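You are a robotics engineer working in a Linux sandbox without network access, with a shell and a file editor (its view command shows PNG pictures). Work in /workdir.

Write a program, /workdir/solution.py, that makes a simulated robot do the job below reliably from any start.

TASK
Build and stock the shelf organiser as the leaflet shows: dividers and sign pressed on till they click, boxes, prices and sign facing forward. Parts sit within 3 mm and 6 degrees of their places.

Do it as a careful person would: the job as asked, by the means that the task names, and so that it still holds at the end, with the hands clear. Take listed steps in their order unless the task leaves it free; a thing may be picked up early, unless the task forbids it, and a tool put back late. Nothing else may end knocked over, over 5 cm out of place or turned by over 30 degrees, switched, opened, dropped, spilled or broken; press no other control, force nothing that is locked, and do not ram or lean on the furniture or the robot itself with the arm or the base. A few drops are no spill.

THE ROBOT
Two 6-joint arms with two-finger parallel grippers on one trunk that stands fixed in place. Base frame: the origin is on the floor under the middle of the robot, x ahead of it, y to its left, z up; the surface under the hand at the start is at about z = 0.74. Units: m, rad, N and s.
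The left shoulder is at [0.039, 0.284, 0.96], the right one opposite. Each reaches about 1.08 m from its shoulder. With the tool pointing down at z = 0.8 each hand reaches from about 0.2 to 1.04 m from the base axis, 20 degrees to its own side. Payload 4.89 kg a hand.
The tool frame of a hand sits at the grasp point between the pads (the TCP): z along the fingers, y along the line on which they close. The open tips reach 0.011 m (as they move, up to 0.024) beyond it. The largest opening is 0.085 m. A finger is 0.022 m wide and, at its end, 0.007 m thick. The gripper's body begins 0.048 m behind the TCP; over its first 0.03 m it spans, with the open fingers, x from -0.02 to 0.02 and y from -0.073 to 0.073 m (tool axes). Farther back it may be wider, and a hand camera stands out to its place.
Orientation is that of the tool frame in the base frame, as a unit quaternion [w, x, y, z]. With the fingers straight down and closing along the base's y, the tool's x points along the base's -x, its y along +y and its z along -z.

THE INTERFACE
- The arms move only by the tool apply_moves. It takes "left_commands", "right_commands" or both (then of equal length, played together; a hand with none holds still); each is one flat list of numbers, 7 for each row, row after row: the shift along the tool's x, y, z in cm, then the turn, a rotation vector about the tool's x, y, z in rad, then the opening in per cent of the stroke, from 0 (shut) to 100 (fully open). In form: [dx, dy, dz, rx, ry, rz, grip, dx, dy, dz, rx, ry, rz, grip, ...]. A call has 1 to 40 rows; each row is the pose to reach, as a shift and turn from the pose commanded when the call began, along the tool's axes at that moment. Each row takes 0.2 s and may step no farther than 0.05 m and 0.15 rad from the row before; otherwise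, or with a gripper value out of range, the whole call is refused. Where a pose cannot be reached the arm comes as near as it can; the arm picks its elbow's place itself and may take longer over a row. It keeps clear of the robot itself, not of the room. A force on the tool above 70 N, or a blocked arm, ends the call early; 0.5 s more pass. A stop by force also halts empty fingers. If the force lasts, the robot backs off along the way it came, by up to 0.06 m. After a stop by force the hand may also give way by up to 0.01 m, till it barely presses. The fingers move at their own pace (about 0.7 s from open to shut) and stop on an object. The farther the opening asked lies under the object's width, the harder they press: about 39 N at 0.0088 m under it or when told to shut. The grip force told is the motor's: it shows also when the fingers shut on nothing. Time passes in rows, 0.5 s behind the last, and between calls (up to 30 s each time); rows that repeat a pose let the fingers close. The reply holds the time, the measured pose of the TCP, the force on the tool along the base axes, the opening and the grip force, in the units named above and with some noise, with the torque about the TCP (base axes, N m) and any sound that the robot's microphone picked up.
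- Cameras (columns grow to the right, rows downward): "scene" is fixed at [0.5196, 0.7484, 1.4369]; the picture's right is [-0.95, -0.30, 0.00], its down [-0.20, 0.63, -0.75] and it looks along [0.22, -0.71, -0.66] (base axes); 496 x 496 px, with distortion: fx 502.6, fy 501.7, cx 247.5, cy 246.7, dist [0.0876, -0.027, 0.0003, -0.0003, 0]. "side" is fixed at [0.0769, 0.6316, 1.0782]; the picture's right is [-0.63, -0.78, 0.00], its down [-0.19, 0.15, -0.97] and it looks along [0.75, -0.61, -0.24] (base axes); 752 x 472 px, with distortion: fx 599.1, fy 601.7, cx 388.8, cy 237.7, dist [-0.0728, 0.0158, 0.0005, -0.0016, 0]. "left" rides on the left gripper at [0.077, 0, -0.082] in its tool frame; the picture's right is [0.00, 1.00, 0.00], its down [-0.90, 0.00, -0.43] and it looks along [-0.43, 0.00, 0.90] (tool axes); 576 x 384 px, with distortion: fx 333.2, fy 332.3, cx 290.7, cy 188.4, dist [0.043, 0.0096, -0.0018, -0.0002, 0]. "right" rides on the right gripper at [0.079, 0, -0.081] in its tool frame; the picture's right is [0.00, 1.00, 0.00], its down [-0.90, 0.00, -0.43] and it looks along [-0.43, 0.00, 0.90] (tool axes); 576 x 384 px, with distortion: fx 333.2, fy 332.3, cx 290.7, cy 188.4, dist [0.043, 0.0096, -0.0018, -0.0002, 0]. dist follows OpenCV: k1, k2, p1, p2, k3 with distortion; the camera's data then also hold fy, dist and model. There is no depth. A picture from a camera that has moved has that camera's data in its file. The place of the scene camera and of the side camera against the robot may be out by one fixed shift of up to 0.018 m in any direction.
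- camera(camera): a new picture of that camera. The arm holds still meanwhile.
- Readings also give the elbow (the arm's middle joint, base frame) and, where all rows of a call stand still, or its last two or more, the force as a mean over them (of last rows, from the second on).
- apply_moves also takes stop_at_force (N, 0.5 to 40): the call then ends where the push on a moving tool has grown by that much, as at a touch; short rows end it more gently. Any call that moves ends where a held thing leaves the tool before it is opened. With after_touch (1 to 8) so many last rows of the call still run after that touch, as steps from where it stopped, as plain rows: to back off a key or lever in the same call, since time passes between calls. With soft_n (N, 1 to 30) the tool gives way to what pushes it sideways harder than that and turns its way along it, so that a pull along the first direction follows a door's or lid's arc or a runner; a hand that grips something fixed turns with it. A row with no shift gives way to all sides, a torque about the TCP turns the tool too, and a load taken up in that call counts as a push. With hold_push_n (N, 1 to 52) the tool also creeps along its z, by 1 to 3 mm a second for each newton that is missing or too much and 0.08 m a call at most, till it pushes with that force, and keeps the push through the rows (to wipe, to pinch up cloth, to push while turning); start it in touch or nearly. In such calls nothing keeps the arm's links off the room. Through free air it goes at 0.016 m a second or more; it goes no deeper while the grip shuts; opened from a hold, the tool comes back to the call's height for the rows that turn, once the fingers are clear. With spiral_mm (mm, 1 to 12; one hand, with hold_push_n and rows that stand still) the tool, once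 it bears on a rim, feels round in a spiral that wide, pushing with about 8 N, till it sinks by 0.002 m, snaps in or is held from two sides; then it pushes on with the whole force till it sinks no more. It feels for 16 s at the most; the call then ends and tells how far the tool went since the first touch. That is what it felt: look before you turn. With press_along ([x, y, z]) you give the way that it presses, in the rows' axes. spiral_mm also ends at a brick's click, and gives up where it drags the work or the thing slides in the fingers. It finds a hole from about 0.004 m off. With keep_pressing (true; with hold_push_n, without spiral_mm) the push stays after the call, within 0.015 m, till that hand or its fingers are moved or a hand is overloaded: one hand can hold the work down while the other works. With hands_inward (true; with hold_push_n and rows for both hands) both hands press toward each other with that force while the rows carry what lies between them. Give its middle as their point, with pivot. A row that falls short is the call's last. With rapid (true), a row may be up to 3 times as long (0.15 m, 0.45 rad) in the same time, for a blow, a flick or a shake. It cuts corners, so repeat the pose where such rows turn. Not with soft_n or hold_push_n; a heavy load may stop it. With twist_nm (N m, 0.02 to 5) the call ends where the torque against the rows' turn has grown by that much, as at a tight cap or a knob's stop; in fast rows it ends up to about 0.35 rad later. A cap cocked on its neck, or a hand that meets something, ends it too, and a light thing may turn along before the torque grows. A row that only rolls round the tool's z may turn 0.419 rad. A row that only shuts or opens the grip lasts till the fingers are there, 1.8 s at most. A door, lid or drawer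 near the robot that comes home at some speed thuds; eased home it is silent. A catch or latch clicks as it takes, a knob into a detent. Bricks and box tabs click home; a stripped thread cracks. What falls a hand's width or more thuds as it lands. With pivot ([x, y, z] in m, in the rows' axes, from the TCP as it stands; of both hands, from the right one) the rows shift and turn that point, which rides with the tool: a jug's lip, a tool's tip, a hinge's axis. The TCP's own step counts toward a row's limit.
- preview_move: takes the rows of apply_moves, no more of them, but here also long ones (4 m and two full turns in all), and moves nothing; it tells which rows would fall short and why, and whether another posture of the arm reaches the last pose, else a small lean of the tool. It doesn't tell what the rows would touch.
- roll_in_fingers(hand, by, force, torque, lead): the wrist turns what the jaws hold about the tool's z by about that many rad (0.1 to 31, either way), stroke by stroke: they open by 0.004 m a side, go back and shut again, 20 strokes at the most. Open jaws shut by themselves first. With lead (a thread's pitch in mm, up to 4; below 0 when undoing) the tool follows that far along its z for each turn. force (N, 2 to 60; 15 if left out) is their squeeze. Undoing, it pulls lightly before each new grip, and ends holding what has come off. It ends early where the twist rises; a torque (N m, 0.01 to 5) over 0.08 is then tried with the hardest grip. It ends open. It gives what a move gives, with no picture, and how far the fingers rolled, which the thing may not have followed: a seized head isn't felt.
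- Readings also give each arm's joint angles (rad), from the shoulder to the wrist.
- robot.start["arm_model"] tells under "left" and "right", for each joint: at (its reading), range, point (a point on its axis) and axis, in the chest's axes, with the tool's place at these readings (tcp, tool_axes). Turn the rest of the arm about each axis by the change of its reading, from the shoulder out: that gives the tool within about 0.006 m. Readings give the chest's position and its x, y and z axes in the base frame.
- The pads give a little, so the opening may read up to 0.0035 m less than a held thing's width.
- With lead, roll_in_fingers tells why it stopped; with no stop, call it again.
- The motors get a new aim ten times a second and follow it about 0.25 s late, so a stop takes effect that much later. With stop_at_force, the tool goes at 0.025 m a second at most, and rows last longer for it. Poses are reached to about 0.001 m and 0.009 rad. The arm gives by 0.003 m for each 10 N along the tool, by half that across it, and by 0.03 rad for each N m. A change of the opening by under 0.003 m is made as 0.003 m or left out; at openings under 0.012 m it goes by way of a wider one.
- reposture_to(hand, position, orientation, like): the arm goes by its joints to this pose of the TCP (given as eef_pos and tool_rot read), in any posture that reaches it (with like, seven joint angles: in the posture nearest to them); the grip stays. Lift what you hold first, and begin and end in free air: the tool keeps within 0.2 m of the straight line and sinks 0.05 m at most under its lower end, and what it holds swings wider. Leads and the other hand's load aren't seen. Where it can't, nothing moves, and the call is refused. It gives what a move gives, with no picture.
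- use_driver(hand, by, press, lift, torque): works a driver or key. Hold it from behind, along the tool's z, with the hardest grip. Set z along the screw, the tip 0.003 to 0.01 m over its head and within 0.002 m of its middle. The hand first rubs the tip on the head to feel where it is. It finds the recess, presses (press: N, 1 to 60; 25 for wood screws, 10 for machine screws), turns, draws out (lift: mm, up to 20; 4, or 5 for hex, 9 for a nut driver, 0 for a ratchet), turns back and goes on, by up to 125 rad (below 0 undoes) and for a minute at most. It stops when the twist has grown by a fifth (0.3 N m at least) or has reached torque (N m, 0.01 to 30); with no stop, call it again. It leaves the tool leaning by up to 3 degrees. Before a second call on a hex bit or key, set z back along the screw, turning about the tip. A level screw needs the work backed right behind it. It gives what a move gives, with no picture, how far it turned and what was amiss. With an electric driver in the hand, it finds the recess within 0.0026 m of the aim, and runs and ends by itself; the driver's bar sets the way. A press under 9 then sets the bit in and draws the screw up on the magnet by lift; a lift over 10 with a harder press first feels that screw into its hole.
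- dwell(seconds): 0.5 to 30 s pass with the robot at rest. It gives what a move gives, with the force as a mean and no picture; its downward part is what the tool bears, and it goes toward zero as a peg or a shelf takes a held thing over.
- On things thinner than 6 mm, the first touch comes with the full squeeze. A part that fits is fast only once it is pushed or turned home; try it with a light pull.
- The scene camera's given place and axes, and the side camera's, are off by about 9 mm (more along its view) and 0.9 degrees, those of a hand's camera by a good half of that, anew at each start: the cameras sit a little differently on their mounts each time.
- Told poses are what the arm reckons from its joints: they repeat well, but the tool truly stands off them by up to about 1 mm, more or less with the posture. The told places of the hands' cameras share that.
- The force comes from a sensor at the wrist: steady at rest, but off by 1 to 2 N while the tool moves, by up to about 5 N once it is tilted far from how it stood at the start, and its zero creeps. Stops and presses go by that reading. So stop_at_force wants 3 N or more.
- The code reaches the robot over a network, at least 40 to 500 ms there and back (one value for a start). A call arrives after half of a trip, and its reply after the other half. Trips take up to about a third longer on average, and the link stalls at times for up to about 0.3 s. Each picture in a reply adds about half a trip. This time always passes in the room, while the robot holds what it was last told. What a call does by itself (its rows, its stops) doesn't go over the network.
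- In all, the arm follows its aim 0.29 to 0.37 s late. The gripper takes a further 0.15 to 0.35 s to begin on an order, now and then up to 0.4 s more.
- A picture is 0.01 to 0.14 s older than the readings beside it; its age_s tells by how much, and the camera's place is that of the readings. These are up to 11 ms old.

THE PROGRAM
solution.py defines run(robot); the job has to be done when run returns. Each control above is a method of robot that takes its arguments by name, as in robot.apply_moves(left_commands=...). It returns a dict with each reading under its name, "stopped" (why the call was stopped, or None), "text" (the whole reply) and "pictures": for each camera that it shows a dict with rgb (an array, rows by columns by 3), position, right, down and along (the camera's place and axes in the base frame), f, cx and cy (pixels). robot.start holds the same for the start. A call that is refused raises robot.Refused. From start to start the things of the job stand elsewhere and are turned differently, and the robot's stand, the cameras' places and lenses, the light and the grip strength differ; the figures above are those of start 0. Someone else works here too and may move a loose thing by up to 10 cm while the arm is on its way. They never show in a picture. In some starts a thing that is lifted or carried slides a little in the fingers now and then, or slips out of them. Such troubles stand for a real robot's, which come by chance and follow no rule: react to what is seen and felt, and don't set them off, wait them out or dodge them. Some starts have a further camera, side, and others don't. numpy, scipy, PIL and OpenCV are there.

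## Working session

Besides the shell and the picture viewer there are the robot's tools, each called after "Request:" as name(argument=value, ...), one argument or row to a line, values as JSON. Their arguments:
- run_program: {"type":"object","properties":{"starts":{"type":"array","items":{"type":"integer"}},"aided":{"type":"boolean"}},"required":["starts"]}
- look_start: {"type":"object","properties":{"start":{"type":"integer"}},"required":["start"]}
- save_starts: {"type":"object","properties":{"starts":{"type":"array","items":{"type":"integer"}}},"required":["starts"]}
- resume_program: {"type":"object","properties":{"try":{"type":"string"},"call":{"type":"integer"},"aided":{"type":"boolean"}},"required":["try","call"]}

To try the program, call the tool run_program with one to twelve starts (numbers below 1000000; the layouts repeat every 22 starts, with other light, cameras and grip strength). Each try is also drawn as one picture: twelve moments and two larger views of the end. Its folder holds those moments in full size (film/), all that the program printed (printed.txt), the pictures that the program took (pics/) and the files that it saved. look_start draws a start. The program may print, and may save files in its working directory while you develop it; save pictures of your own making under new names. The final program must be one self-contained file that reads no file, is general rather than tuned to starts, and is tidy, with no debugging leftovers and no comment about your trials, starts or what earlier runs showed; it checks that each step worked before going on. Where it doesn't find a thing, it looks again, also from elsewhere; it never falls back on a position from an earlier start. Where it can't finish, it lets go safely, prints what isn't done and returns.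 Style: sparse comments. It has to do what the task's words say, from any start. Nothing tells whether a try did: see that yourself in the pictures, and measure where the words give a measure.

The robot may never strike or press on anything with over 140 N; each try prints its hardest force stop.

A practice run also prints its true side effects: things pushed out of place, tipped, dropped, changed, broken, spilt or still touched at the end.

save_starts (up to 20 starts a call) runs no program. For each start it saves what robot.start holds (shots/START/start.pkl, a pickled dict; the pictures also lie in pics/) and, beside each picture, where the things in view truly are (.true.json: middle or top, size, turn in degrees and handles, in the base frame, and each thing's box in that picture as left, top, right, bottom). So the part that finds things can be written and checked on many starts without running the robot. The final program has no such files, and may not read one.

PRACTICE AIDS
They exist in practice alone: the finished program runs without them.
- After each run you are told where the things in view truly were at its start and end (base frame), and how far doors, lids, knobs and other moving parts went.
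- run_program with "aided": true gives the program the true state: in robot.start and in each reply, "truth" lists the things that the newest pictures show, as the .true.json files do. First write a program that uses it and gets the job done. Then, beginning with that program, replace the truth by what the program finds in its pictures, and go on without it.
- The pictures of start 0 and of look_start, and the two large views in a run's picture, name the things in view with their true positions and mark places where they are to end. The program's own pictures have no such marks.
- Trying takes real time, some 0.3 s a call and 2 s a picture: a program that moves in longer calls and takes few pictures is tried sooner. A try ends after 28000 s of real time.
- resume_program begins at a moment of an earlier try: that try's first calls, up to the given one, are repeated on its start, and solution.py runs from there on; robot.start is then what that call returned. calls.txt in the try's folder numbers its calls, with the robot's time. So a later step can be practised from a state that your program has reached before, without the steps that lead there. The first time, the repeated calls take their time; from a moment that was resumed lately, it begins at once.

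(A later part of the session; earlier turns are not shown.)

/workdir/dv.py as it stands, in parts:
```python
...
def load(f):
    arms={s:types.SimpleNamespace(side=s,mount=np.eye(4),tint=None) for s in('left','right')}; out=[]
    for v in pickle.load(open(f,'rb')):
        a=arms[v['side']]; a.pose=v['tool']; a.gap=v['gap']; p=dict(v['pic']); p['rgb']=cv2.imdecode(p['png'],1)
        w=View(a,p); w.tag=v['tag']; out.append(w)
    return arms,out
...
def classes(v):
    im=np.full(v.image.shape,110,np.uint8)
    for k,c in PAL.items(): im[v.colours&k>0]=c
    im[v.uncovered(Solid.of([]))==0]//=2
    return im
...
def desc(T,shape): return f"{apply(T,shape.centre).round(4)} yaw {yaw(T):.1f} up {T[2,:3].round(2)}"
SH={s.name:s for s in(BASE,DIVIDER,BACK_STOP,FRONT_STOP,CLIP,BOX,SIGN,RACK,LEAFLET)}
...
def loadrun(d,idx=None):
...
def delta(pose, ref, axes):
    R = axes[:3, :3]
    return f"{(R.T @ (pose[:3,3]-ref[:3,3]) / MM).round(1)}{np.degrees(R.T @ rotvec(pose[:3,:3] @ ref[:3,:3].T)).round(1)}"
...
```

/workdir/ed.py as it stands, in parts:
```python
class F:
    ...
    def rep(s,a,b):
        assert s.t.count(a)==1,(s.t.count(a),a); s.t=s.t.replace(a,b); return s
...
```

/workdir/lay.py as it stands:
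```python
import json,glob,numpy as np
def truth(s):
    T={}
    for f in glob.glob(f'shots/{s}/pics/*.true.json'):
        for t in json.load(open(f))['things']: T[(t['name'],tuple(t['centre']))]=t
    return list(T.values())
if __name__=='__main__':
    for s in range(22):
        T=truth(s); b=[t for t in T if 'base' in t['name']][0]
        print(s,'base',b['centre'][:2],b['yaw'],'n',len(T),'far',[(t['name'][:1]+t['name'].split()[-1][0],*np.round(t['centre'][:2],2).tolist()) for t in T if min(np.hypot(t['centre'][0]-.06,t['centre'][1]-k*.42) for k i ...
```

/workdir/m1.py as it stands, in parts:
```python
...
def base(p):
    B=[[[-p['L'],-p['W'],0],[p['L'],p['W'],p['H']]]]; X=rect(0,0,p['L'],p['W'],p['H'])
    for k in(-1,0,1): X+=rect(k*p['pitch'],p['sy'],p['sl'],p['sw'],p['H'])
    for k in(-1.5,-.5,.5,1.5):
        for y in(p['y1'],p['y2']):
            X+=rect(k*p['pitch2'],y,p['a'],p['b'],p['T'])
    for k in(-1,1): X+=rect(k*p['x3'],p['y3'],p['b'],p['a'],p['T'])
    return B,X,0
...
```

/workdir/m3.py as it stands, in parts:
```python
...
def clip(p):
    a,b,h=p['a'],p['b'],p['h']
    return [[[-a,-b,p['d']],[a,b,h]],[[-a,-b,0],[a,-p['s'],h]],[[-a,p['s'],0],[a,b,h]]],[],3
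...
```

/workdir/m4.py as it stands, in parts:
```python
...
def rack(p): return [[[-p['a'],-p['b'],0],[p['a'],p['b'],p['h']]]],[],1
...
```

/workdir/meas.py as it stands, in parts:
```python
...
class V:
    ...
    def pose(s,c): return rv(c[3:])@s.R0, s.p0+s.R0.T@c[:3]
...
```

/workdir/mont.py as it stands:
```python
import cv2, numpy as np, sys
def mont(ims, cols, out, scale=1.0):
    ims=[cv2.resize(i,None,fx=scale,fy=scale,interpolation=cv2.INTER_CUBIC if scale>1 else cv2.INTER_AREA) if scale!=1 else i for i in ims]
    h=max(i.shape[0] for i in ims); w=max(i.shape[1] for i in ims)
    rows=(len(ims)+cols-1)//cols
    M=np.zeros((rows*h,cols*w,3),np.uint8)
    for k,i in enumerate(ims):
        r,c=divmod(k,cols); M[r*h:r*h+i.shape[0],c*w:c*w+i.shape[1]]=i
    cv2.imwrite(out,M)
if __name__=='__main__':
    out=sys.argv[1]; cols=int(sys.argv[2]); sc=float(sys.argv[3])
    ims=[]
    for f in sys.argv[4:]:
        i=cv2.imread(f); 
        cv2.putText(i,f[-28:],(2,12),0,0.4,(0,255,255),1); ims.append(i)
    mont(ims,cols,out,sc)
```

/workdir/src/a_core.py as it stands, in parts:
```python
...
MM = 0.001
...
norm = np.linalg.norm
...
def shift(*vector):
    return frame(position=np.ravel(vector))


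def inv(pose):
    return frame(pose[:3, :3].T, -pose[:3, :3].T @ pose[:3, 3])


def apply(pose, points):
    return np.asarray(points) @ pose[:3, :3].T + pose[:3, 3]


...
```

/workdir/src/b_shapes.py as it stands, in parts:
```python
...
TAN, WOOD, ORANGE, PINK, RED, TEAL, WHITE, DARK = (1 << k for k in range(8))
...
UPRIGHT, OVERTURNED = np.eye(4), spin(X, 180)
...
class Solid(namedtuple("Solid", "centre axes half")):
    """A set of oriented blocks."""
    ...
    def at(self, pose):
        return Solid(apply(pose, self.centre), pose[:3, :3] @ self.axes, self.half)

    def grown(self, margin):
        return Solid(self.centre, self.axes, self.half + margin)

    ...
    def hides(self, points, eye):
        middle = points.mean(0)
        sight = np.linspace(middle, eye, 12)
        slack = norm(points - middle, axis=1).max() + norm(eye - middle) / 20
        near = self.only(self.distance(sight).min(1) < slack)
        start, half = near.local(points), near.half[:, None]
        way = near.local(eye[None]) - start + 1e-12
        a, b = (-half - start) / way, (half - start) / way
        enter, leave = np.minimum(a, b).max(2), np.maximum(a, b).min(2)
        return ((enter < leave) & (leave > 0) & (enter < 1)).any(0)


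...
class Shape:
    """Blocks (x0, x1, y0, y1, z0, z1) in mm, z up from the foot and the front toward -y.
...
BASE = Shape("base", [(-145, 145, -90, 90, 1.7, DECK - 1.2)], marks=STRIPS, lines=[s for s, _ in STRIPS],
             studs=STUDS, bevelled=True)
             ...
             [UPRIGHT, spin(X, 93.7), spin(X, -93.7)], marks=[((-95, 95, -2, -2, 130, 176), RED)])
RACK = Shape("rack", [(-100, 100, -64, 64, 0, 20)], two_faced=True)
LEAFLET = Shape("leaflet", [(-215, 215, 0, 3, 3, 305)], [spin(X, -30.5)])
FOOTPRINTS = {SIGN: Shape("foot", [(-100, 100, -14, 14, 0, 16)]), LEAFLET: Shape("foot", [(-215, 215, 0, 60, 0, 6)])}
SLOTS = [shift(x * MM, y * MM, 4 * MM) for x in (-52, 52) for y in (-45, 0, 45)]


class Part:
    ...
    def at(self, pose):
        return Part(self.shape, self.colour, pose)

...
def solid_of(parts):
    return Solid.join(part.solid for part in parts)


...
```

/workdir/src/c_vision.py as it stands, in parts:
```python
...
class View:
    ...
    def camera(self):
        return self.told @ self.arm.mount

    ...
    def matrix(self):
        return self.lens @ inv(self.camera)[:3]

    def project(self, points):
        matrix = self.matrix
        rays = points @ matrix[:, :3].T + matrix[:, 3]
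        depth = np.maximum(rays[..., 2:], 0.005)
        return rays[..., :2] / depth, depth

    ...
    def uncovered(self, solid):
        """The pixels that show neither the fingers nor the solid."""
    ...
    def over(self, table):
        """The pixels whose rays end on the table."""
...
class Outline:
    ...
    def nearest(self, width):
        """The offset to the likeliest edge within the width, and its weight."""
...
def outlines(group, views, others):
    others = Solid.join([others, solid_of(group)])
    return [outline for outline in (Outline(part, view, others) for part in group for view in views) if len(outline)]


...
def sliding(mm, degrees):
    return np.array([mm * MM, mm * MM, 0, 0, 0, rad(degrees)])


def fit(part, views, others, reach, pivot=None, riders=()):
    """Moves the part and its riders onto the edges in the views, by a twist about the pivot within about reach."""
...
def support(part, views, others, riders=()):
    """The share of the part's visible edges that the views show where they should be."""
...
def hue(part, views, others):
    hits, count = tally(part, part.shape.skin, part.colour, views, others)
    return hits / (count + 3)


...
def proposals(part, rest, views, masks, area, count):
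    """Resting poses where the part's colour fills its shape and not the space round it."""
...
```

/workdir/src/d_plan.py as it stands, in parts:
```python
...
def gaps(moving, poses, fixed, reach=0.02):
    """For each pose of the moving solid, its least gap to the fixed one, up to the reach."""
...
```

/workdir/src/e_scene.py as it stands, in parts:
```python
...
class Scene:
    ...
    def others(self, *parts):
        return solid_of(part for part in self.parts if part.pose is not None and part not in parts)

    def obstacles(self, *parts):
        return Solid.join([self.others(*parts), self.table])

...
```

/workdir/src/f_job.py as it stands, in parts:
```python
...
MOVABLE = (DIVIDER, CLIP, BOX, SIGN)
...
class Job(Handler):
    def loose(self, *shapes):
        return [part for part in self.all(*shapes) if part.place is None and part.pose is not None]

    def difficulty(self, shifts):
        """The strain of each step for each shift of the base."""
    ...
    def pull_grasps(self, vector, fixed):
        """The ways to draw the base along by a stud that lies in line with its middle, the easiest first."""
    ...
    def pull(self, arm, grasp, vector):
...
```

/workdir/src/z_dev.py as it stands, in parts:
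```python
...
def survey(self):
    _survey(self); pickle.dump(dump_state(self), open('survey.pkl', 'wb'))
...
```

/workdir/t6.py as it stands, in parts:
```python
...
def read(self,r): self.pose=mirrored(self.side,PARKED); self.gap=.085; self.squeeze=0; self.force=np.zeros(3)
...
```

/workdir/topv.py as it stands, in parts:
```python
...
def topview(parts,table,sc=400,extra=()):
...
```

View /workdir/runs/011_start16/film.png

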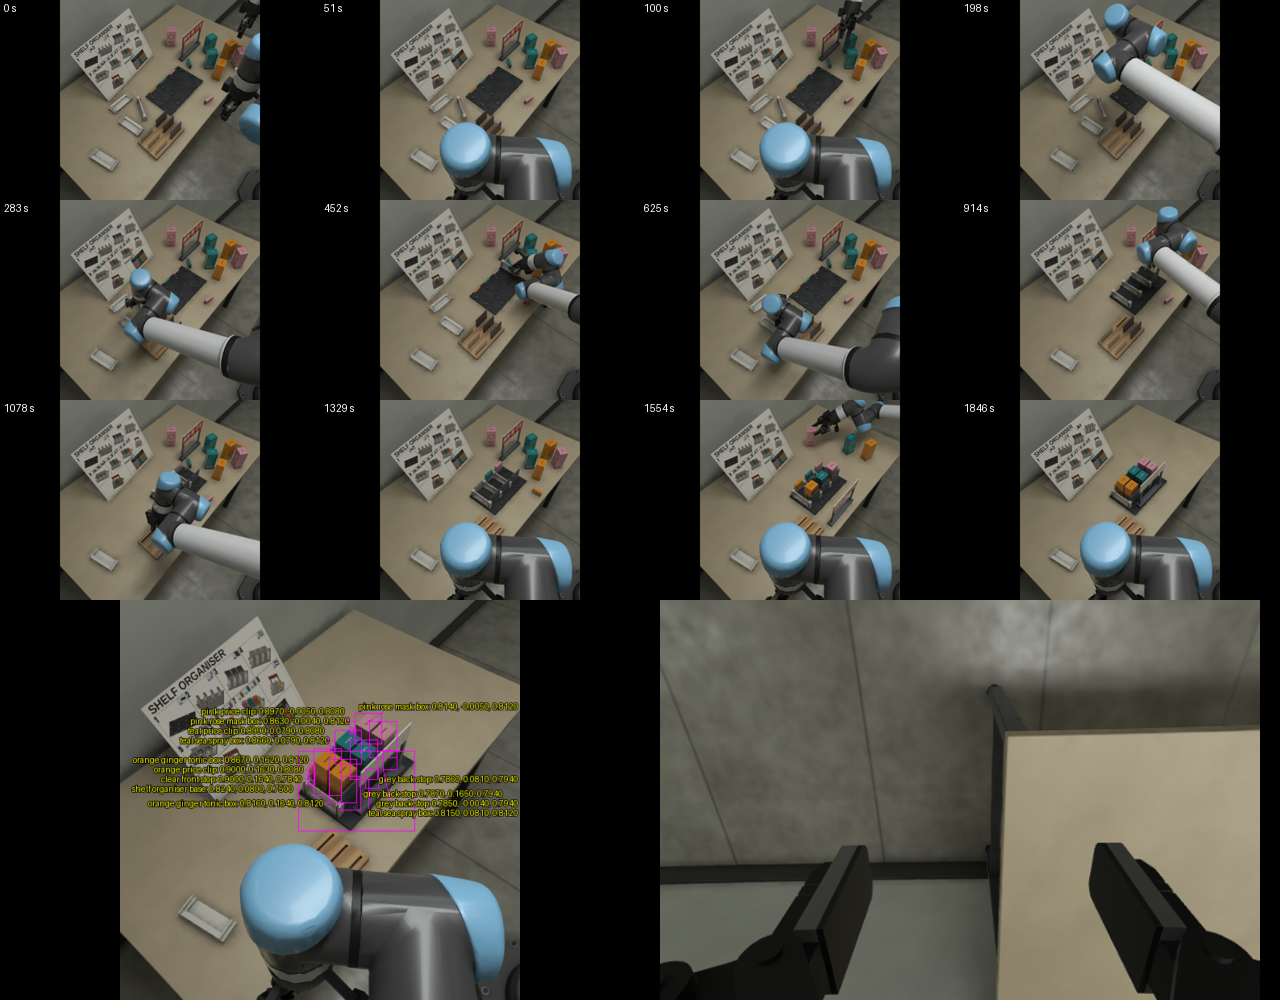

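```bash
cd /workdir; grep -n "trying again" runs/01[01]_*/log.txt | cut -c1-120 | grep -v start16; ls runs; sed -n '328,336p' runs/011_start11/calls.txt | cut -c1-300; sed -n '68,73p' runs/011_start14/calls.txt | cut -c1-300; cat sv.py dv.py; ls runs/011_start11/pics | tail -3; ls runs/011_start11/pics | wc -l
```

```text
runs/011_start11/log.txt:32:the divider slipped out of the fingers; trying again
runs/011_start11/log.txt:142:the front stop slipped out of the fingers; trying again
003_start2
004_start1
005_start1
006_start2
007_start2
008_start14
009_start0
009_start1
009_start10
009_start2
009_start3
009_start4
009_start5
009_start6
009_start7
009_start8
009_start9
010_start2
011_start11
011_start14
011_start16
011_start2
328 744.0 s apply_moves
329 745.7 s apply_moves
330 747.4 s apply_moves
331 749.4 s apply_moves
332 752.4 s apply_moves
333 754.5 s apply_moves
334 754.8 s camera
335 760.6 s apply_moves
336 761.0 s camera
68 169.8 s apply_moves
69 171.4 s apply_moves
70 173.8 s apply_moves
71 175.4 s apply_moves
72 177.2 s apply_moves
73 180.9 s apply_moves
"""sv.py run idx cols scale [crop x0,y0,x1,y1] [raw]: green=fit, red=expected"""
from dv import *
W=loadrun(sys.argv[1],eval(sys.argv[2])); sc=float(sys.argv[4]); ims=[]
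crop=eval(sys.argv[5]) if len(sys.argv)>5 else None
for k,w in W.items():
    im=cv2.resize(np.uint8((255*(w.image.clip(0,255)/255)**.8)[...,::-1]),None,fx=sc,fy=sc,interpolation=cv2.INTER_CUBIC)
    if 'raw' not in sys.argv:
      for (tag,p,ref),told in {f[0][0]:f for f in zip(w.fits,w.tolds)}.values():
        w.told=told
        o=solid_of(rest_of(w,p,ref))
        for q,c in(((p.at(ref),(0,0,255)),) if 'ref' in sys.argv else ())+((p,(0,255,0)),):
            for u in Outline(q,w,Solid.join([o,q.solid])).pixels: cv2.circle(im,tuple(np.round((u+.5)*sc-.5).astype(int)),1 if sc>1.2 else 0,c,-1)
    if crop: im=im[int(crop[1]*sc):int(crop[3]*sc),int(crop[0]*sc):int(crop[2]*sc)].copy()
    cv2.putText(im,f"{k} "+' '.join(f[0] for f in w.fits),(2,16),0,.6,(0,255,255),2); ims.append(im)
mont(ims,int(sys.argv[3]),'tmp/a.png')
import glob,pickle,time,sys,types
for f in sorted(glob.glob('src/[a-y]_*.py')): exec(compile(open(f).read(),f,'exec'))
def note(*a): pass
from mont import mont
from lay import truth
def load(f):
    arms={s:types.SimpleNamespace(side=s,mount=np.eye(4),tint=None) for s in('left','right')}; out=[]
    for v in pickle.load(open(f,'rb')):
        a=arms[v['side']]; a.pose=v['tool']; a.gap=v['gap']; p=dict(v['pic']); p['rgb']=cv2.imdecode(p['png'],1)
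        w=View(a,p); w.tag=v['tag']; out.append(w)
    return arms,out
def draw(v,parts,sc=1.5,others=None):
    im=cv2.resize(np.uint8(v.image.clip(0,255)[...,::-1]),None,fx=sc,fy=sc,interpolation=cv2.INTER_CUBIC)
    for p in parts:
        o=Outline(p,v,solid_of(parts) if others is None else others)
        for u in o.pixels: cv2.circle(im,tuple(np.round((u+.5)*sc-.5).astype(int)),1 if sc>2 else 0,(0,255,0),-1)
    return im
PAL={TAN:(120,170,200),WOOD:(20,80,130),ORANGE:(0,140,255),PINK:(200,130,255),RED:(0,0,255),TEAL:(160,160,0),WHITE:(255,255,255),DARK:(60,0,0)}
def classes(v):
    im=np.full(v.image.shape,110,np.uint8)
    for k,c in PAL.items(): im[v.colours&k>0]=c
    im[v.uncovered(Solid.of([]))==0]//=2
    return im
def yaw(T): return np.degrees(np.arctan2(T[1,0],T[0,0]))
def desc(T,shape): return f"{apply(T,shape.centre).round(4)} yaw {yaw(T):.1f} up {T[2,:3].round(2)}"
SH={s.name:s for s in(BASE,DIVIDER,BACK_STOP,FRONT_STOP,CLIP,BOX,SIGN,RACK,LEAFLET)}
def scene(s):
    arms,V=load(f'runs/009_start{s}/views.pkl'); cal,P,tb=pickle.load(open(f'tmp/parts{s}.pkl','rb'))
    for k,a in arms.items(): a.mount,a.tint=cal[k]
    return arms,V,[Part(SH[n],c,p) for n,c,p in P],Solid(*tb)
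def loadrun(d,idx=None):
    raw=pickle.load(open(f'runs/{d}/views.pkl','rb')); out={}
    for k in (range(len(raw)) if idx is None else idx):
        v=raw[k]; st=v['state']; m,t=raw[-1]['state']['arms'][v['side']][:2]
        if st['arms'][v['side']][1] is not None and k>30: m=st['arms'][v['side']][0]
        a=types.SimpleNamespace(side=v['side'],mount=m,tint=t,pose=v['tool'],gap=v['gap']); p=dict(v['pic']); p['rgb']=cv2.imdecode(p['png'],1)
        w=View(a,p); w.parts=[]
        for n,c,pose,place in st['parts']:
            q=Part(SH[n],c,pose); q.place=place
            if pose is not None: w.parts.append(q)
        w.table=Solid(*st['table']); w.fits=[(f[0],Part(SH[f[1]],f[2],f[3]),f[4]) for f in v.get('fits',[])]; w.tolds=[f[-1] for f in v.get('fits',[])]; w.n=k; out[k]=w
    return out
def rest_of(w,part,ref):
    c=[q for q in w.parts if q.shape is part.shape and q.colour==part.colour]
    me=min(c,key=lambda q:norm(q.middle-part.at(ref).middle)) if c else None
    return [q for q in w.parts if q is not me]
def delta(pose, ref, axes):
    R = axes[:3, :3]
    return f"{(R.T @ (pose[:3,3]-ref[:3,3]) / MM).round(1)}{np.degrees(R.T @ rotvec(pose[:3,:3] @ ref[:3,:3].T)).round(1)}"
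np.set_printoptions(suppress=True, precision=4, linewidth=200)
441_right.png
443_right.json
443_right.png
228
```

```bash
cd /workdir && python3 sv.py 011_start11 '[81,82,83,84,85,86]' 3 0.8 '(0,0,576,384)' raw
```

```text
(no output)
```

View /workdir/tmp/a.png

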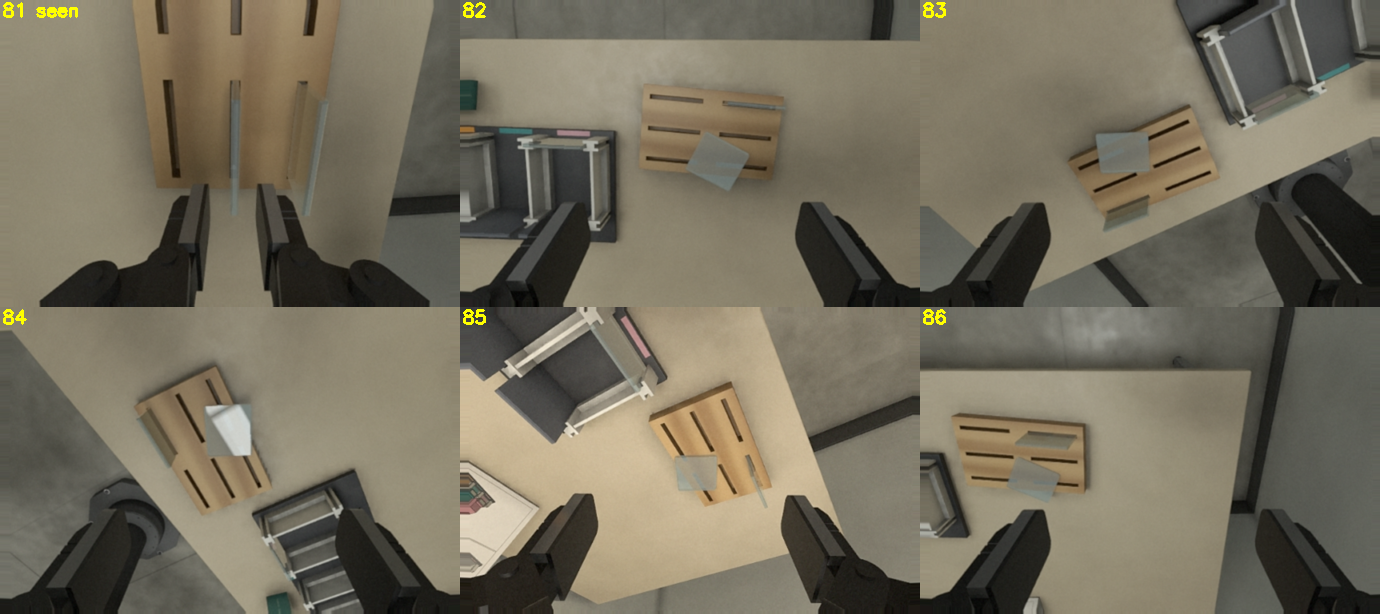

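```bash
cd /workdir && sed -n 22,42p runs/011_start11/log.txt | cut -c1-170; python3 -c "import cv2; print(cv2.__version__, hasattr(cv2,'createLineSegmentDetector')); import scipy; print(scipy.__version__)"
```

```text
[100]   !! snap 
[100 245s] press 40 [-0.1  0.1  0.4] [-11.6   1.6  39.7] snap
[105 250s] base v32 [-0.5  2.6  0.7] 0.95 0.25
[105 250s] base v33 [-0.1  0.1  0.4] 0.93 0.05
[105 250s] done v32 v33 [-0.   0.   0.1][ 0. -0.  0.] 0.94
=== step 1 call 105
[105 250s] leg divider [1.023 0.34  0.75 ] [('l', 'x14', [-0.0, 0.9, 0.5], [0.93, 0.38])]
[109 262s] seen v34 [ 0.5  0.  -0.7][ 0.  -0.2  0. ] 0.88
[112 269s] grip 0.014 0.0142 44.0 [ 0.2 -1.6  0.5]
[114]   !! None stopped in row 14 (left hand): the held thing left the tool; the commanded pose is now the measured one
the divider slipped out of the fingers; trying again
[119 282s] leg divider [0.956 0.296 0.75 ] [('l', 'x14', [-0.0, 0.9, 0.5], [0.93, 0.38])]
[122 290s] seen v37 [ 0.1  0.  -0.5][ 0.   0.2 -0. ] 0.90
[125 296s] grip 0.014 0.0142 43.7 [ 0.1 -2.1  0.2]
[128 304s] hold v38 [0.3 0.2 0.3][-0.1 -0.  -0.1] 0.89
[130 308s] down force [-0.4 -0.2 -0.6] [ 1.7 -1.1  4.4]
[133 311s] seen v39 [-0.   0.7 -0. ][-0. -0.  0.] 0.93
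[133 311s] leg divider [0.925 0.376 0.764] [('l', 'y4', [-0.0, -0.0, 1.0], [0.8, 0.14])]
[136 319s] seen v40 [ 0.1 -0.4  0. ][ 0.  -0.  -0.2] 0.91
[139 325s] grip 0.004 0.004 39.9 [-0.5 -1.  -0.7]
[144 336s] base v41 [-0.3  0.5 -0.1] 0.87 0.12
4.12.0 True
1.16.1
```

```bash
cd /workdir && cat > tmp/z.py <<'E'
from dv import *
W=loadrun('011_start11',[82,83,85]); W2=loadrun('011_start11',[63,68,78])
ims=[]
for w,c in zip(W.values(),[(322,200),(253,185),(295,205)]):
    ims.append(cv2.resize(np.uint8(w.image.clip(0,255)[c[1]-50:c[1]+50,c[0]-50:c[0]+50,::-1]),None,fx=4,fy=4,interpolation=cv2.INTER_CUBIC))
for w in W2.values():
    p=[f[1] for f in w.fits if f[0]=='hold']
    if not p: continue
    u=w.project(p[-1].middle)[0].astype(int); s=int(333*0.06/norm(w.camera[:3,3]-p[-1].middle))
    im=cv2.getRectSubPix(np.uint8(w.image.clip(0,255)[...,::-1]),(2*s,2*s),(float(u[0]),float(u[1])))
    ims.append(cv2.resize(im,(400,400),interpolation=cv2.INTER_CUBIC))
mont(ims,3,'tmp/a.png')
E
python3 -c "exec(open('tmp/z.py').read())"; cat t6.py | head -40; cat shots/3/pics/*left*.true.json | head -c 900
```

```text
"""kinematic dry run of the planning on surveyed layouts"""
from dv import *
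import dv,os,traceback
G=vars(dv)
LOG=[]
def nt(tag,*a):
    if tag=='leg': LOG.append(a[0].shape.name[:2]+':'+a[1][0].side[0]+f"{np.degrees(np.arccos(min(1,-(a[1][0].station.pose@a[1][0].grasp.pose)[2,2]))):.0f}")
    if tag=='pull': LOG.append(f'PULL{a[0].round()[:2]}{a[1]}')
    if tag=='difficulty': LOG.append(f'D{a[0].max():.1f}/{a[0].sum():.0f}')
G['note']=nt
G['print']=lambda m:LOG.append('!'+m[4:30])
def play(self,poses,rest=0,**o):
    self.aim=self.pose=poses[-1]; self.gap=self.opening if self.opening>0 else self.want; self.rows=getattr(self,'rows',0)+len(poses)+rest+3.5
    if self.held: self.held.pose=self.pose@self.hold
    if 'hold_push_n' in o: self.heard='snap'
    if 'stop_at_force' in o and self.held: return None
Arm.play=play
def read(self,r): self.pose=mirrored(self.side,PARKED); self.gap=.085; self.squeeze=0; self.force=np.zeros(3)
Arm.read=read
_c=Handler.close_on
def close_on(self,arm,part,grasp):
    arm.want=grasp.width; _c(self,arm,part,grasp._replace(width=grasp.width+(.004 if part.shape is BOX else 0)) if 0 else grasp)
Handler.close_on=close_on
_g=Arm.grip
def grip(self,o):
    _g(self,o)
    if hasattr(self,'want') and abs(o-self.want+.004)<1e-6: self.gap=self.want
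Arm.grip=grip
Scene.snap=lambda self,arm:types.SimpleNamespace(camera=arm.pose@CAMERA,arm=arm,told=np.eye(4))
Handler.confirm=lambda *a:True
Handler.inspect_hold=lambda *a:1
Scene.sight_base=lambda self,*a:self.base.pose
Handler.verify=lambda *a:True
Scene.find=lambda self,p:LOG.append('find')
_sv=Handler.side_view
def sv(self,arm,tools):
    v=_sv(self,arm,tools)
    if v is None: LOG.append('(nosv)')
    else:
        s=v.camera[:3,3]-arm.held.middle; c=abs(s@arm.pose[:3,1])/norm(s)
{"time_s": 0.0, "things": [{"name": "shelf organiser base", "centre": [0.845, 0.1, 0.75], "size": [0.29, 0.18, 0.02], "yaw": -90.0, "tilt": 0, "foot_top_z": [0.74, 0.76], "box": [0, 220, 225, 322]}, {"name": "clear front stop", "centre": [0.685, 0.436, 0.776], "size": [0.074, 0.005, 0.064], "yaw": -78.0, "tilt": 0, "foot_top_z": [0.744, 0.808], "box": [325, 176, 391, 208]}, {"name": "clear front stop", "centre": [0.729, 0.445, 0.776], "size": [0.074, 0.005, 0.064], "yaw": -78.0, "tilt": 0, "foot_top_z": [0.744, 0.808], "box": [330, 206, 395, 238]}, {"name": "clear front stop", "centre": [0.772, 0.455, 0.776], "size": [0.074, 0.005, 0.064], "yaw": -78.0, "tilt": 0, "foot_top_z": [0.744, 0.808], "box": [335, 234, 393, 266]}, {"name": "grey back stop", "centre": [0.709, 0.335, 0.786], "size": [0.074, 0.005, 0.085], "yaw": -78.0, "tilt": 3, "foot_top_z": [0.744, 0.829], "box": [243, 191, 305
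```

View /workdir/tmp/a.png

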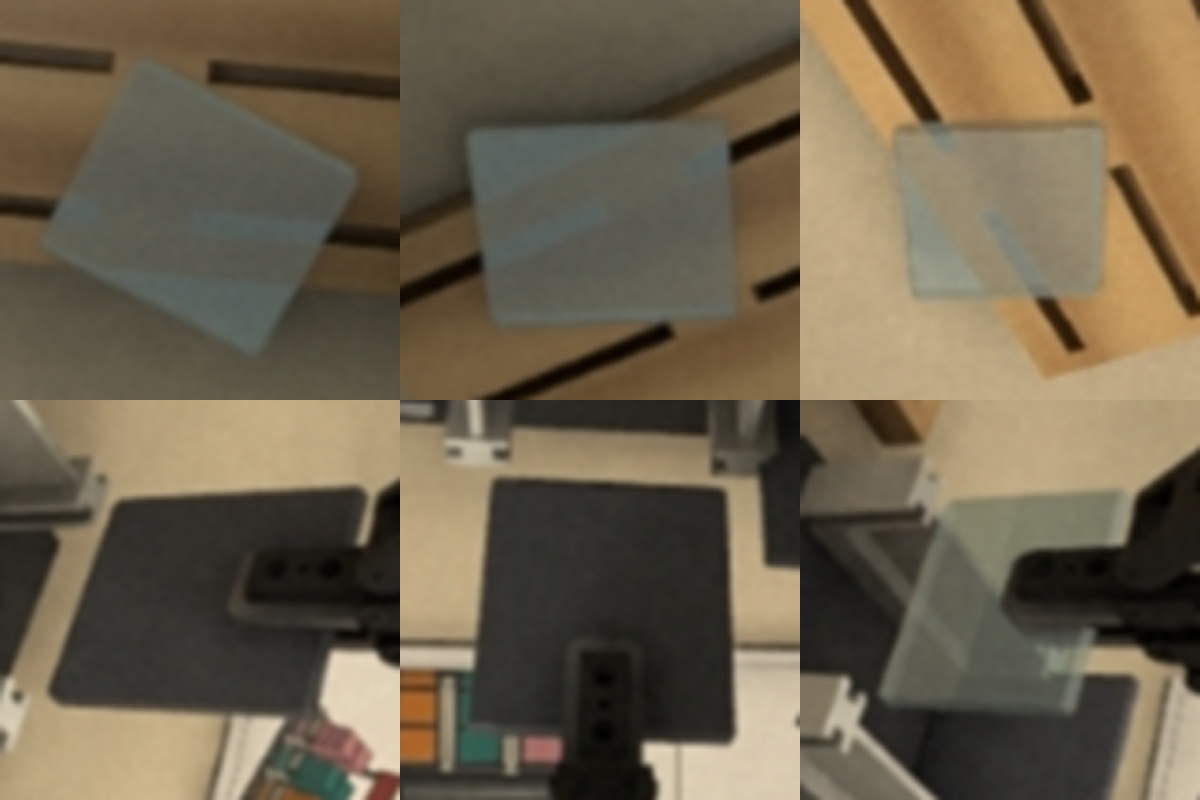

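```bash
cd /workdir && sed -n 40,80p t6.py; cat topv.py | head -30; python3 sv.py 011_start14 '[25,26,27]' 3 0.8
```

```text
        s=v.camera[:3,3]-arm.held.middle; c=abs(s@arm.pose[:3,1])/norm(s)
        if c<.4: LOG.append(f'(sv{c:.1f})')
    return v
Handler.side_view=sv
def job_for(s):
    job=Job(types.SimpleNamespace(start=None)); job.shunned=[]
    if os.path.exists(f'tmp/survey{s}.pkl'):
        st=pickle.load(open(f'tmp/survey{s}.pkl','rb')); job.parts=[Part(SH[n],c,p) for n,c,p,_ in st['parts']]; job.table=Solid(*st['table'])
    else:
        cal,P,tb=pickle.load(open(f'tmp/parts{s}.pkl','rb')); job.parts=[Part(SH[n],c,p) for n,c,p in P]; job.table=Solid(*tb)
        if s==10: job.parts.pop(1)
        rack=job.all(RACK)[0]; k=1 if rack.pose[1,0]<0 else -1
        for sl in SLOTS: job.parts.append(Part(BACK_STOP if sl[0,3]*k>0 else FRONT_STOP,DARK,rack.pose@sl))
    job.base=job.parts[0]; return job
if __name__=='__main__':
  for s in eval(sys.argv[1]):
    job=job_for(s); LOG.clear(); t0=time.time()
    try:
        for _ in range(3):
            if job.bring_base(): break
        job.fetch_far(); LOG.append('|')
        for st in STEPS:
            try: job.install(st)
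            except Trouble as e:
                LOG.append(f'FAIL{[x is st for x in STEPS].index(True)}')
                if 'stop' in sys.argv: raise SystemError
        job.park()
    except Exception: traceback.print_exc()
    __builtins__.print(s,f'cpu {time.time()-t0:.0f} sim {sum(a.rows for a in job.arms.values())*.2:.0f}',' '.join(LOG)[:700])
from dv import *
COL={PINK:(200,130,255),TEAL:(160,160,0),ORANGE:(0,140,255),WHITE:(255,255,255),DARK:(60,60,60),WOOD:(20,80,130)}
def topview(parts,table,sc=400,extra=()):
    W,H=int(1.6*sc),int(.9*sc); im=np.full((H,W,3),150,np.uint8)
    def px(p): return np.stack([(0.8-p[...,1])*sc,(1.4-p[...,0])*sc],-1).round().astype(np.int32)
    cv2.fillConvexPoly(im,cv2.convexHull(px(table.corners()[0])),(120,170,200))
    for p in parts:
        if p.pose is None: continue
        for c in p.solid.corners():
            h=cv2.convexHull(px(c)); cv2.fillConvexPoly(im,h,COL.get(p.colour,(0,0,200))); cv2.polylines(im,[h],True,(0,0,0))
        if p.shape.marks: cv2.line(im,tuple(px(p.middle)),tuple(px(p.middle-p.pose[:3,1]*(p.shape.size[1]/2+.02))),(0,255,0),1)
    for s in extra:
        for c in s.corners(): cv2.polylines(im,[cv2.convexHull(px(c))],True,(255,0,0))
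    for k in(1,-1): cv2.circle(im,tuple(px(np.array([.06,.42*k]))),int(.92*sc),(255,0,0),1)
    return im
if __name__=='__main__':
    ims=[]
    for s in range(11):
        cal,P,tb=pickle.load(open(f'tmp/parts{s}.pkl','rb'))
        im=topview([Part(SH[n],c,p) for n,c,p in P],Solid(*tb),340); cv2.putText(im,str(s),(4,20),0,.7,(0,0,255),2); ims.append(im)
    mont(ims,3,'tmp/a.png',1)
```

View /workdir/tmp/a.png

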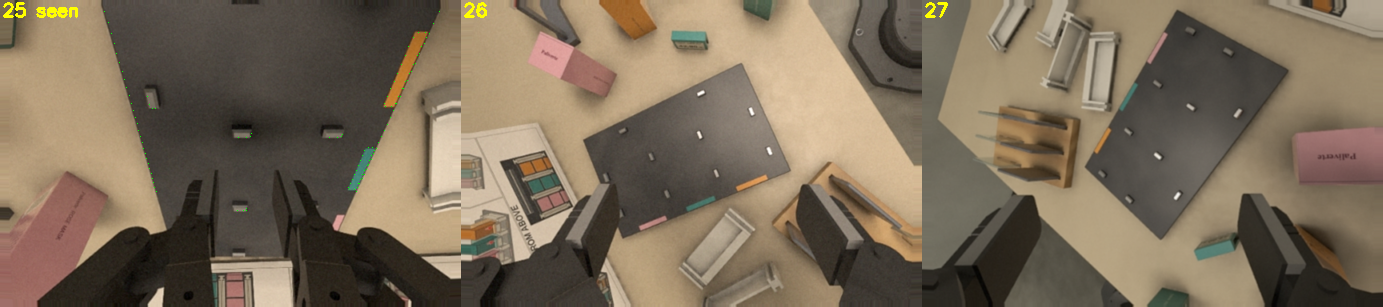

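```bash
cd /workdir && cat > t8.py <<'E'
from t6 import *
from topv import topview
import t6
def from_state(f):
    job=Job(types.SimpleNamespace(start=None)); job.shunned=[]
    st=pickle.load(open(f,'rb')); job.parts=[Part(SH[n],c,p) for n,c,p,_ in st['parts']]; job.table=Solid(*st['table']); job.base=job.parts[0]; return job
a=from_state('runs/011_start14/survey.pkl'); b=from_state('runs/011_start14/state0.pkl')
print(desc(a.base.pose,BASE),desc(b.base.pose,BASE))
mont([topview(j.parts,j.table,400) for j in (a,b)],2,'tmp/a.png',1)
for v in [(-.12,0.02,0),(-.12,0,0),(-.14,-.02,0),(-.12,-.04,0)]:
    v=np.array(v); path=np.array([shift(f*v)@b.base.pose for f in np.linspace(.15,1,7)]); mv=b.loose(*MOVABLE)
    print(v,gaps(BASE.solid,path,b.others(b.base,*mv)).min(),[str(p) for p in mv if gaps(BASE.solid,path,p.solid).min()<.008],len(b.pull_grasps(v,b.obstacles(b.base,*mv))),b.difficulty(v[None]).max())
E
python3 t8.py
```

```text
[0.9152 0.0116 0.7463] yaw 175.6 up [-0. -0.  1.] [0.968  0.0071 0.7462] yaw 173.5 up [-0. -0.  1.]
[-0.12  0.02  0.  ] -0.009737727693510384 [] 19 inf
[-0.12  0.    0.  ] -0.00973772769349805 [] 20 inf
[-0.14 -0.02  0.  ] -0.009737727693485465 [] 20 inf
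[-0.12 -0.04  0.  ] -0.009737727693473409 ['pink box', 'teal price clip'] 4 inf
```

View /workdir/tmp/a.png

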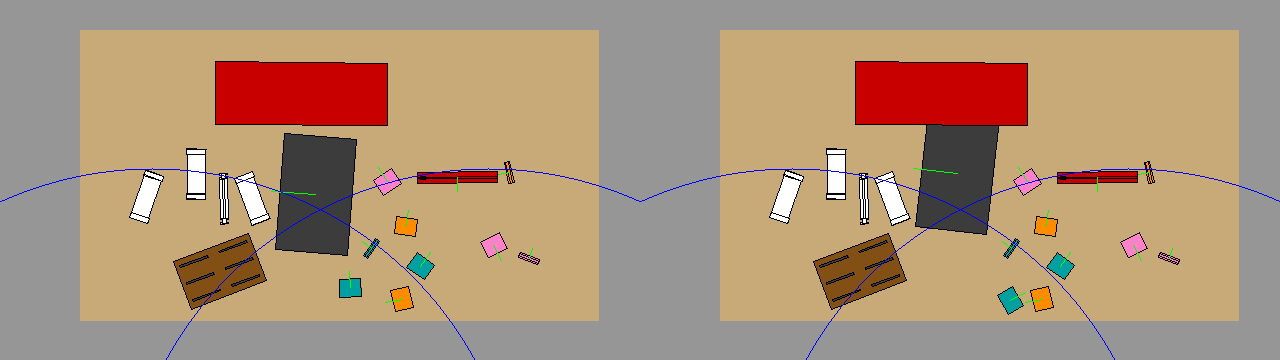

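```bash
cd /workdir && cat > t9.py <<'E'
from dv import *
W=loadrun('011_start14',[25,26,27]); V=[W[26],W[27]]; parts=V[0].parts; oth=solid_of(parts)
b=Part(BASE,DARK); last=shift(-.0625,.009,0)@W[25].fits[0][1].pose; t=apply(last,BASE.centre)[:2]
masks=[v.uncovered(oth.grown(1.5*MM))*v.over(V[0].table) for v in V]
for p in proposals(b,UPRIGHT,V,masks,(t-.2,t+.2),3):
    g=b.at(p); print(desc(p,BASE)); fit(g,V,oth,sliding(17,7)); print('  ',desc(g.pose,BASE),support(g,V,oth),hue(g,V,oth))
g=b.at(last); fit(g,V,oth,sliding(17,7)); print('  ',desc(g.pose,BASE),support(g,V,oth),hue(g,V,oth))
mont([classes(v) for v in V]+[m[...,None].repeat(3,2)*255 for m in masks],2,'tmp/a.png')
E
python3 t9.py
```

```text
[0.8874 0.0181 0.7462] yaw -6.0 up [0. 0. 1.]
   [0.8842 0.0165 0.7463] yaw -6.5 up [-0.  0.  1.] 0.6123800602322618 0.7853107344632768
[0.9594 0.0101 0.7462] yaw -180.0 up [0. 0. 1.]
   [0.968  0.0071 0.7462] yaw 173.5 up [-0. -0.  1.] 0.6711379765585541 0.7477876106194691
[ 0.9194 -0.0539  0.7462] yaw -96.0 up [0. 0. 1.]
   [ 0.9329 -0.0437  0.7462] yaw -96.5 up [ 0. -0.  1.] 0.2879131916743606 0.6211180124223602
   [0.8477 0.0209 0.7463] yaw 173.5 up [-0. -0.  1.] 0.4346269052375369 0.6519337016574586
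```

View /workdir/tmp/a.png

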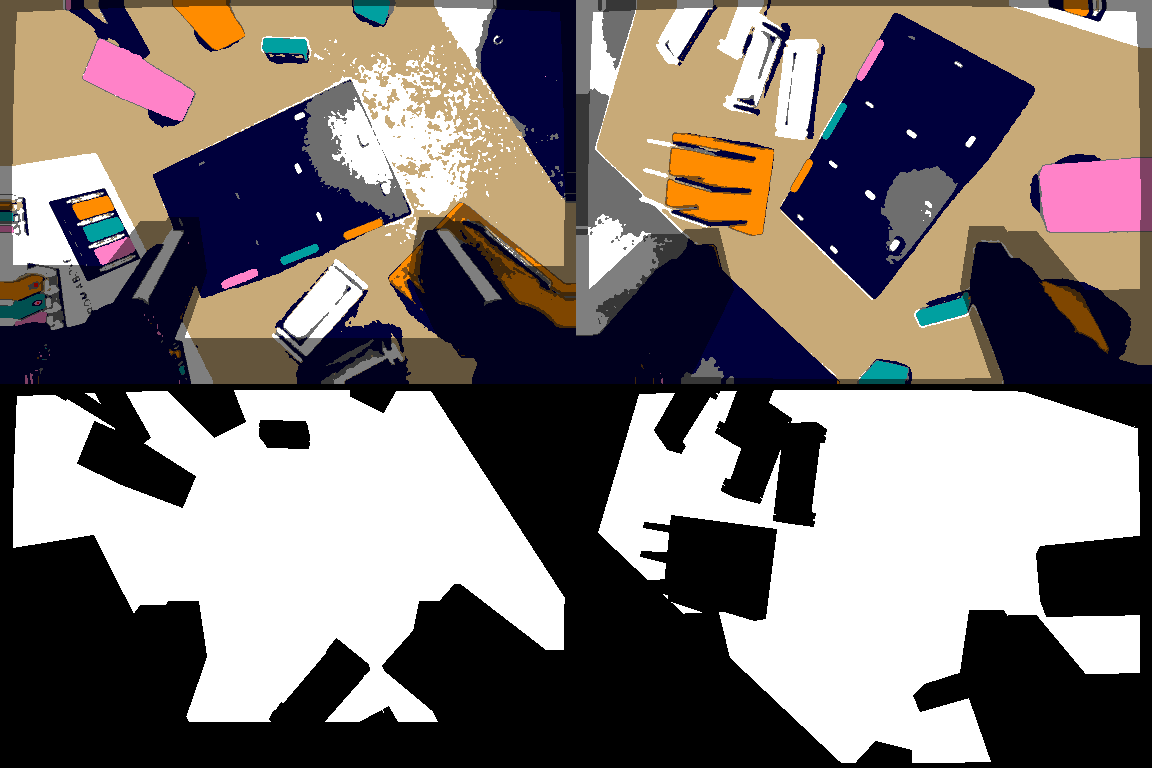

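```bash
cd /workdir && cat ed.py && python3 - <<'E'
from ed import F
with F('src/b_shapes.py') as f:
    f.rep("return ((enter < leave) & (leave > 0) & (enter < 1)).any(0)","return ((enter < leave) & (leave > 0) & (leave < 1)).any(0)")
    f.rep('''RACK = Shape("rack", [(-100, 100, -64, 64, 0, 20)], two_faced=True)
''','''SLOTS = [shift(x * MM, y * MM, 4 * MM) for x in (-52, 52) for y in (-45, 0, 45)]
RACK = Shape("rack", [(-100, 100, -64, 64, 0, 20)], two_faced=True)
''')
    f.rep('''6)])}
SLOTS = [shift(x * MM, y * MM, 4 * MM) for x in (-52, 52) for y in (-45, 0, 45)]
''','''6)])}
''')
E
cat > t9.py <<'E'
from dv import *
W=loadrun('011_start11',[82,83,84,85,81]); V=list(W.values()); parts=V[0].parts; rack=[p for p in parts if p.shape is RACK][0]
fit(rack,V,solid_of([p for p in parts if p is not rack]),sliding(2,2))
ims=[]
for v in V[:4]:
    M=v.matrix@rack.pose@np.array([[.00025,0,-.11],[0,.00025,-.07],[0,0,.02],[0,0,1]])
    im=cv2.warpPerspective(v.image,M,(880,560),flags=cv2.INTER_CUBIC|cv2.WARP_INVERSE_MAP); g=im.mean(2)
    ims.append(np.uint8(im.clip(0,255)[...,::-1]))
    def dips(p):
        t=(np.median(p[p>np.median(p)*.8])+p.min())/2; return (np.flatnonzero(np.diff(p<t))+.5)*.25
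    print(dips(g[40:520,120:160].mean(1))-60, dips(g[40:520,720:760].mean(1))-60, dips(g[274:286,60:820].mean(0))-95,dips(g[94:106,60:820].mean(0))-95)
E
python3 t9.py
```

```text
class F:
    def __init__(s,p): s.p='/workdir/'+p; s.t=open(s.p).read()
    def rep(s,a,b):
        assert s.t.count(a)==1,(s.t.count(a),a); s.t=s.t.replace(a,b); return s
    def span(s,a,b,new):
        i=s.t.index(a); j=len(s.t) if b is None else s.t.index(b,i+1); s.t=s.t[:i]+new+s.t[j:]; return s
    def __enter__(s): return s
    def __exit__(s,e,*a):
        if e is None: open(s.p,'w').write(s.t)
[-46.625 -40.875  -1.375   1.625  47.875  49.125] [-47.375 -40.125  -1.625   3.875] [-89.125 -87.875  14.125  19.625  41.375  88.375] [-90.375 -28.625  53.625  90.375]
[-45.875 -39.875  -0.625   5.125  44.375  49.875] [-46.375 -39.625  -0.875   4.875  45.375  48.625] [15.625 28.125 29.125 32.375 33.375 34.375 34.625 34.875 35.125 44.625 47.125 59.625 59.875 73.375 74.125 86.625] [-89.375 -28.125  53.875  90.375]
[-45.375 -39.875  -0.625   5.125  44.125  49.875] [-45.625 -39.875  -0.875   5.125  46.375  49.125] [14.625 25.375 33.125 42.125 43.125 43.375 50.375 51.875 53.125 53.375 53.625 59.625 65.625 88.375] [-91.125 -31.625  51.375]
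[-46.125 -40.125  -1.375   4.375  43.625  49.625] [-46.375 -40.125  -1.375   4.625] [-78.875 -76.875 -76.375 -75.625 -73.125 -69.125 -65.875 -65.125 -64.875 -64.125 -48.125 -45.625 -24.375 -14.875  18.375  19.125] [-88.375 -25.875  60.375  91.375]
```

```bash
cd /workdir && cat > t9.py <<'E'
from dv import *
L=[(x-38.5,x+38.5,y-3,y+3,20,20) for x in(-52,52) for y in(-45,0,45)]
R2=Shape("rack",[(-1,1,-1,1,0,20)],lines=L); 
for run,idx in (('011_start11',[82,83,84,85]),):
  W=loadrun(run,idx); V=list(W.values()); parts=V[0].parts; rack=[p for p in parts if p.shape is RACK][0]; oth=solid_of([p for p in parts if p is not rack])
  R2=Shape("rack",[(-100,100,-64,64,0,20)],lines=L); n=len(RACK.edges); R2.edges,R2.ways,R2.rims=R2.edges[n:],R2.ways[n:],R2.rims[n:]
  r=Part(R2,WOOD,rack.pose); fit(r,V,oth,sliding(4,2)); print(delta(r.pose,rack.pose,rack.pose),support(r,V,oth))
  for sh in (R2,RACK):
   res={}
   for o in outlines([Part(sh,WOOD,r.pose)],V,oth):
    off,w=o.nearest(4); loc=apply(inv(r.pose),o.points)/MM; pl=o.pull@r.pose[:3,:3]
    for l,p,d,ww in zip(loc,pl,off,w):
        if ww<.5: continue
        for ax in(0,1):
            if min(abs(abs(l[ax])-np.array([[100,13.5,90.5],[64,3,42,48]][ax])))<.01 and abs(p[ax])>400: res.setdefault((ax,round(l[ax],1),round(l[2])),[]).append(d/p[ax]/MM)
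   print({k:(round(np.median(v),1),len(v)) for k,v in sorted(res.items())}.__repr__().replace('np.float64',''))
E
python3 t9.py
```

```text
[0.3 1.7 0. ][-0.   0.  -0.8] 0.8923314686815812
{(0, (-90.5), 20): ((0.5), 24), (0, (-13.5), 20): ((-0.7), 16), (0, (13.5), 20): ((0.5), 14), (0, (90.5), 20): ((-0.6), 19), (1, (-48.0), 20): ((-0.3), 117), (1, (-42.0), 20): ((0.1), 114), (1, (-3.0), 20): ((-0.1), 152), (1, (3.0), 20): ((0.1), 152), (1, (42.0), 20): ((-0.2), 94), (1, (48.0), 20): ((0.2), 115)}
{(0, (-100.0), 0): ((1.6), 33), (0, (-100.0), 2): ((2.2), 2), (0, (-100.0), 6): ((2.1), 2), (0, (-100.0), 10): ((2.0), 2), (0, (-100.0), 14): ((0.3), 3), (0, (-100.0), 18): ((1.9), 2), (0, (-100.0), 20): ((0.4), 102), (0, (100.0), 0): ((-1.9), 32), (0, (100.0), 2): ((-2.4), 2), (0, (100.0), 6): ((-2.2), 2), (0, (100.0), 10): ((-2.1), 2), (0, (100.0), 14): ((-1.8), 2), (0, (100.0), 18): ((-2.4), 1), (0, (100.0), 20): ((-0.1), 108), (1, (-64.0), 0): ((1.6), 86), (1, (-64.0), 2): ((2.5), 3), (1, (-64.0), 6): ((2.2), 3), (1, (-64.0), 10): ((2.1), 3), (1, (-64.0), 14): ((1.7), 3), (1, (-64.0), 18): ((1.4), 3), (1, (-64.0), 20): ((2.1), 156), (1, (64.0), 0): ((-1.8), 50), (1, (64.0), 2): ((-1.9), 2), (1, (64.0), 6): ((-1.7), 2), (1, (64.0), 10): ((-1.8), 2), (1, (64.0), 14): ((-1.7), 2), (1, (64.0), 18): ((-1.8), 3), (1, (64.0), 20): ((-1.8), 153)}
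```

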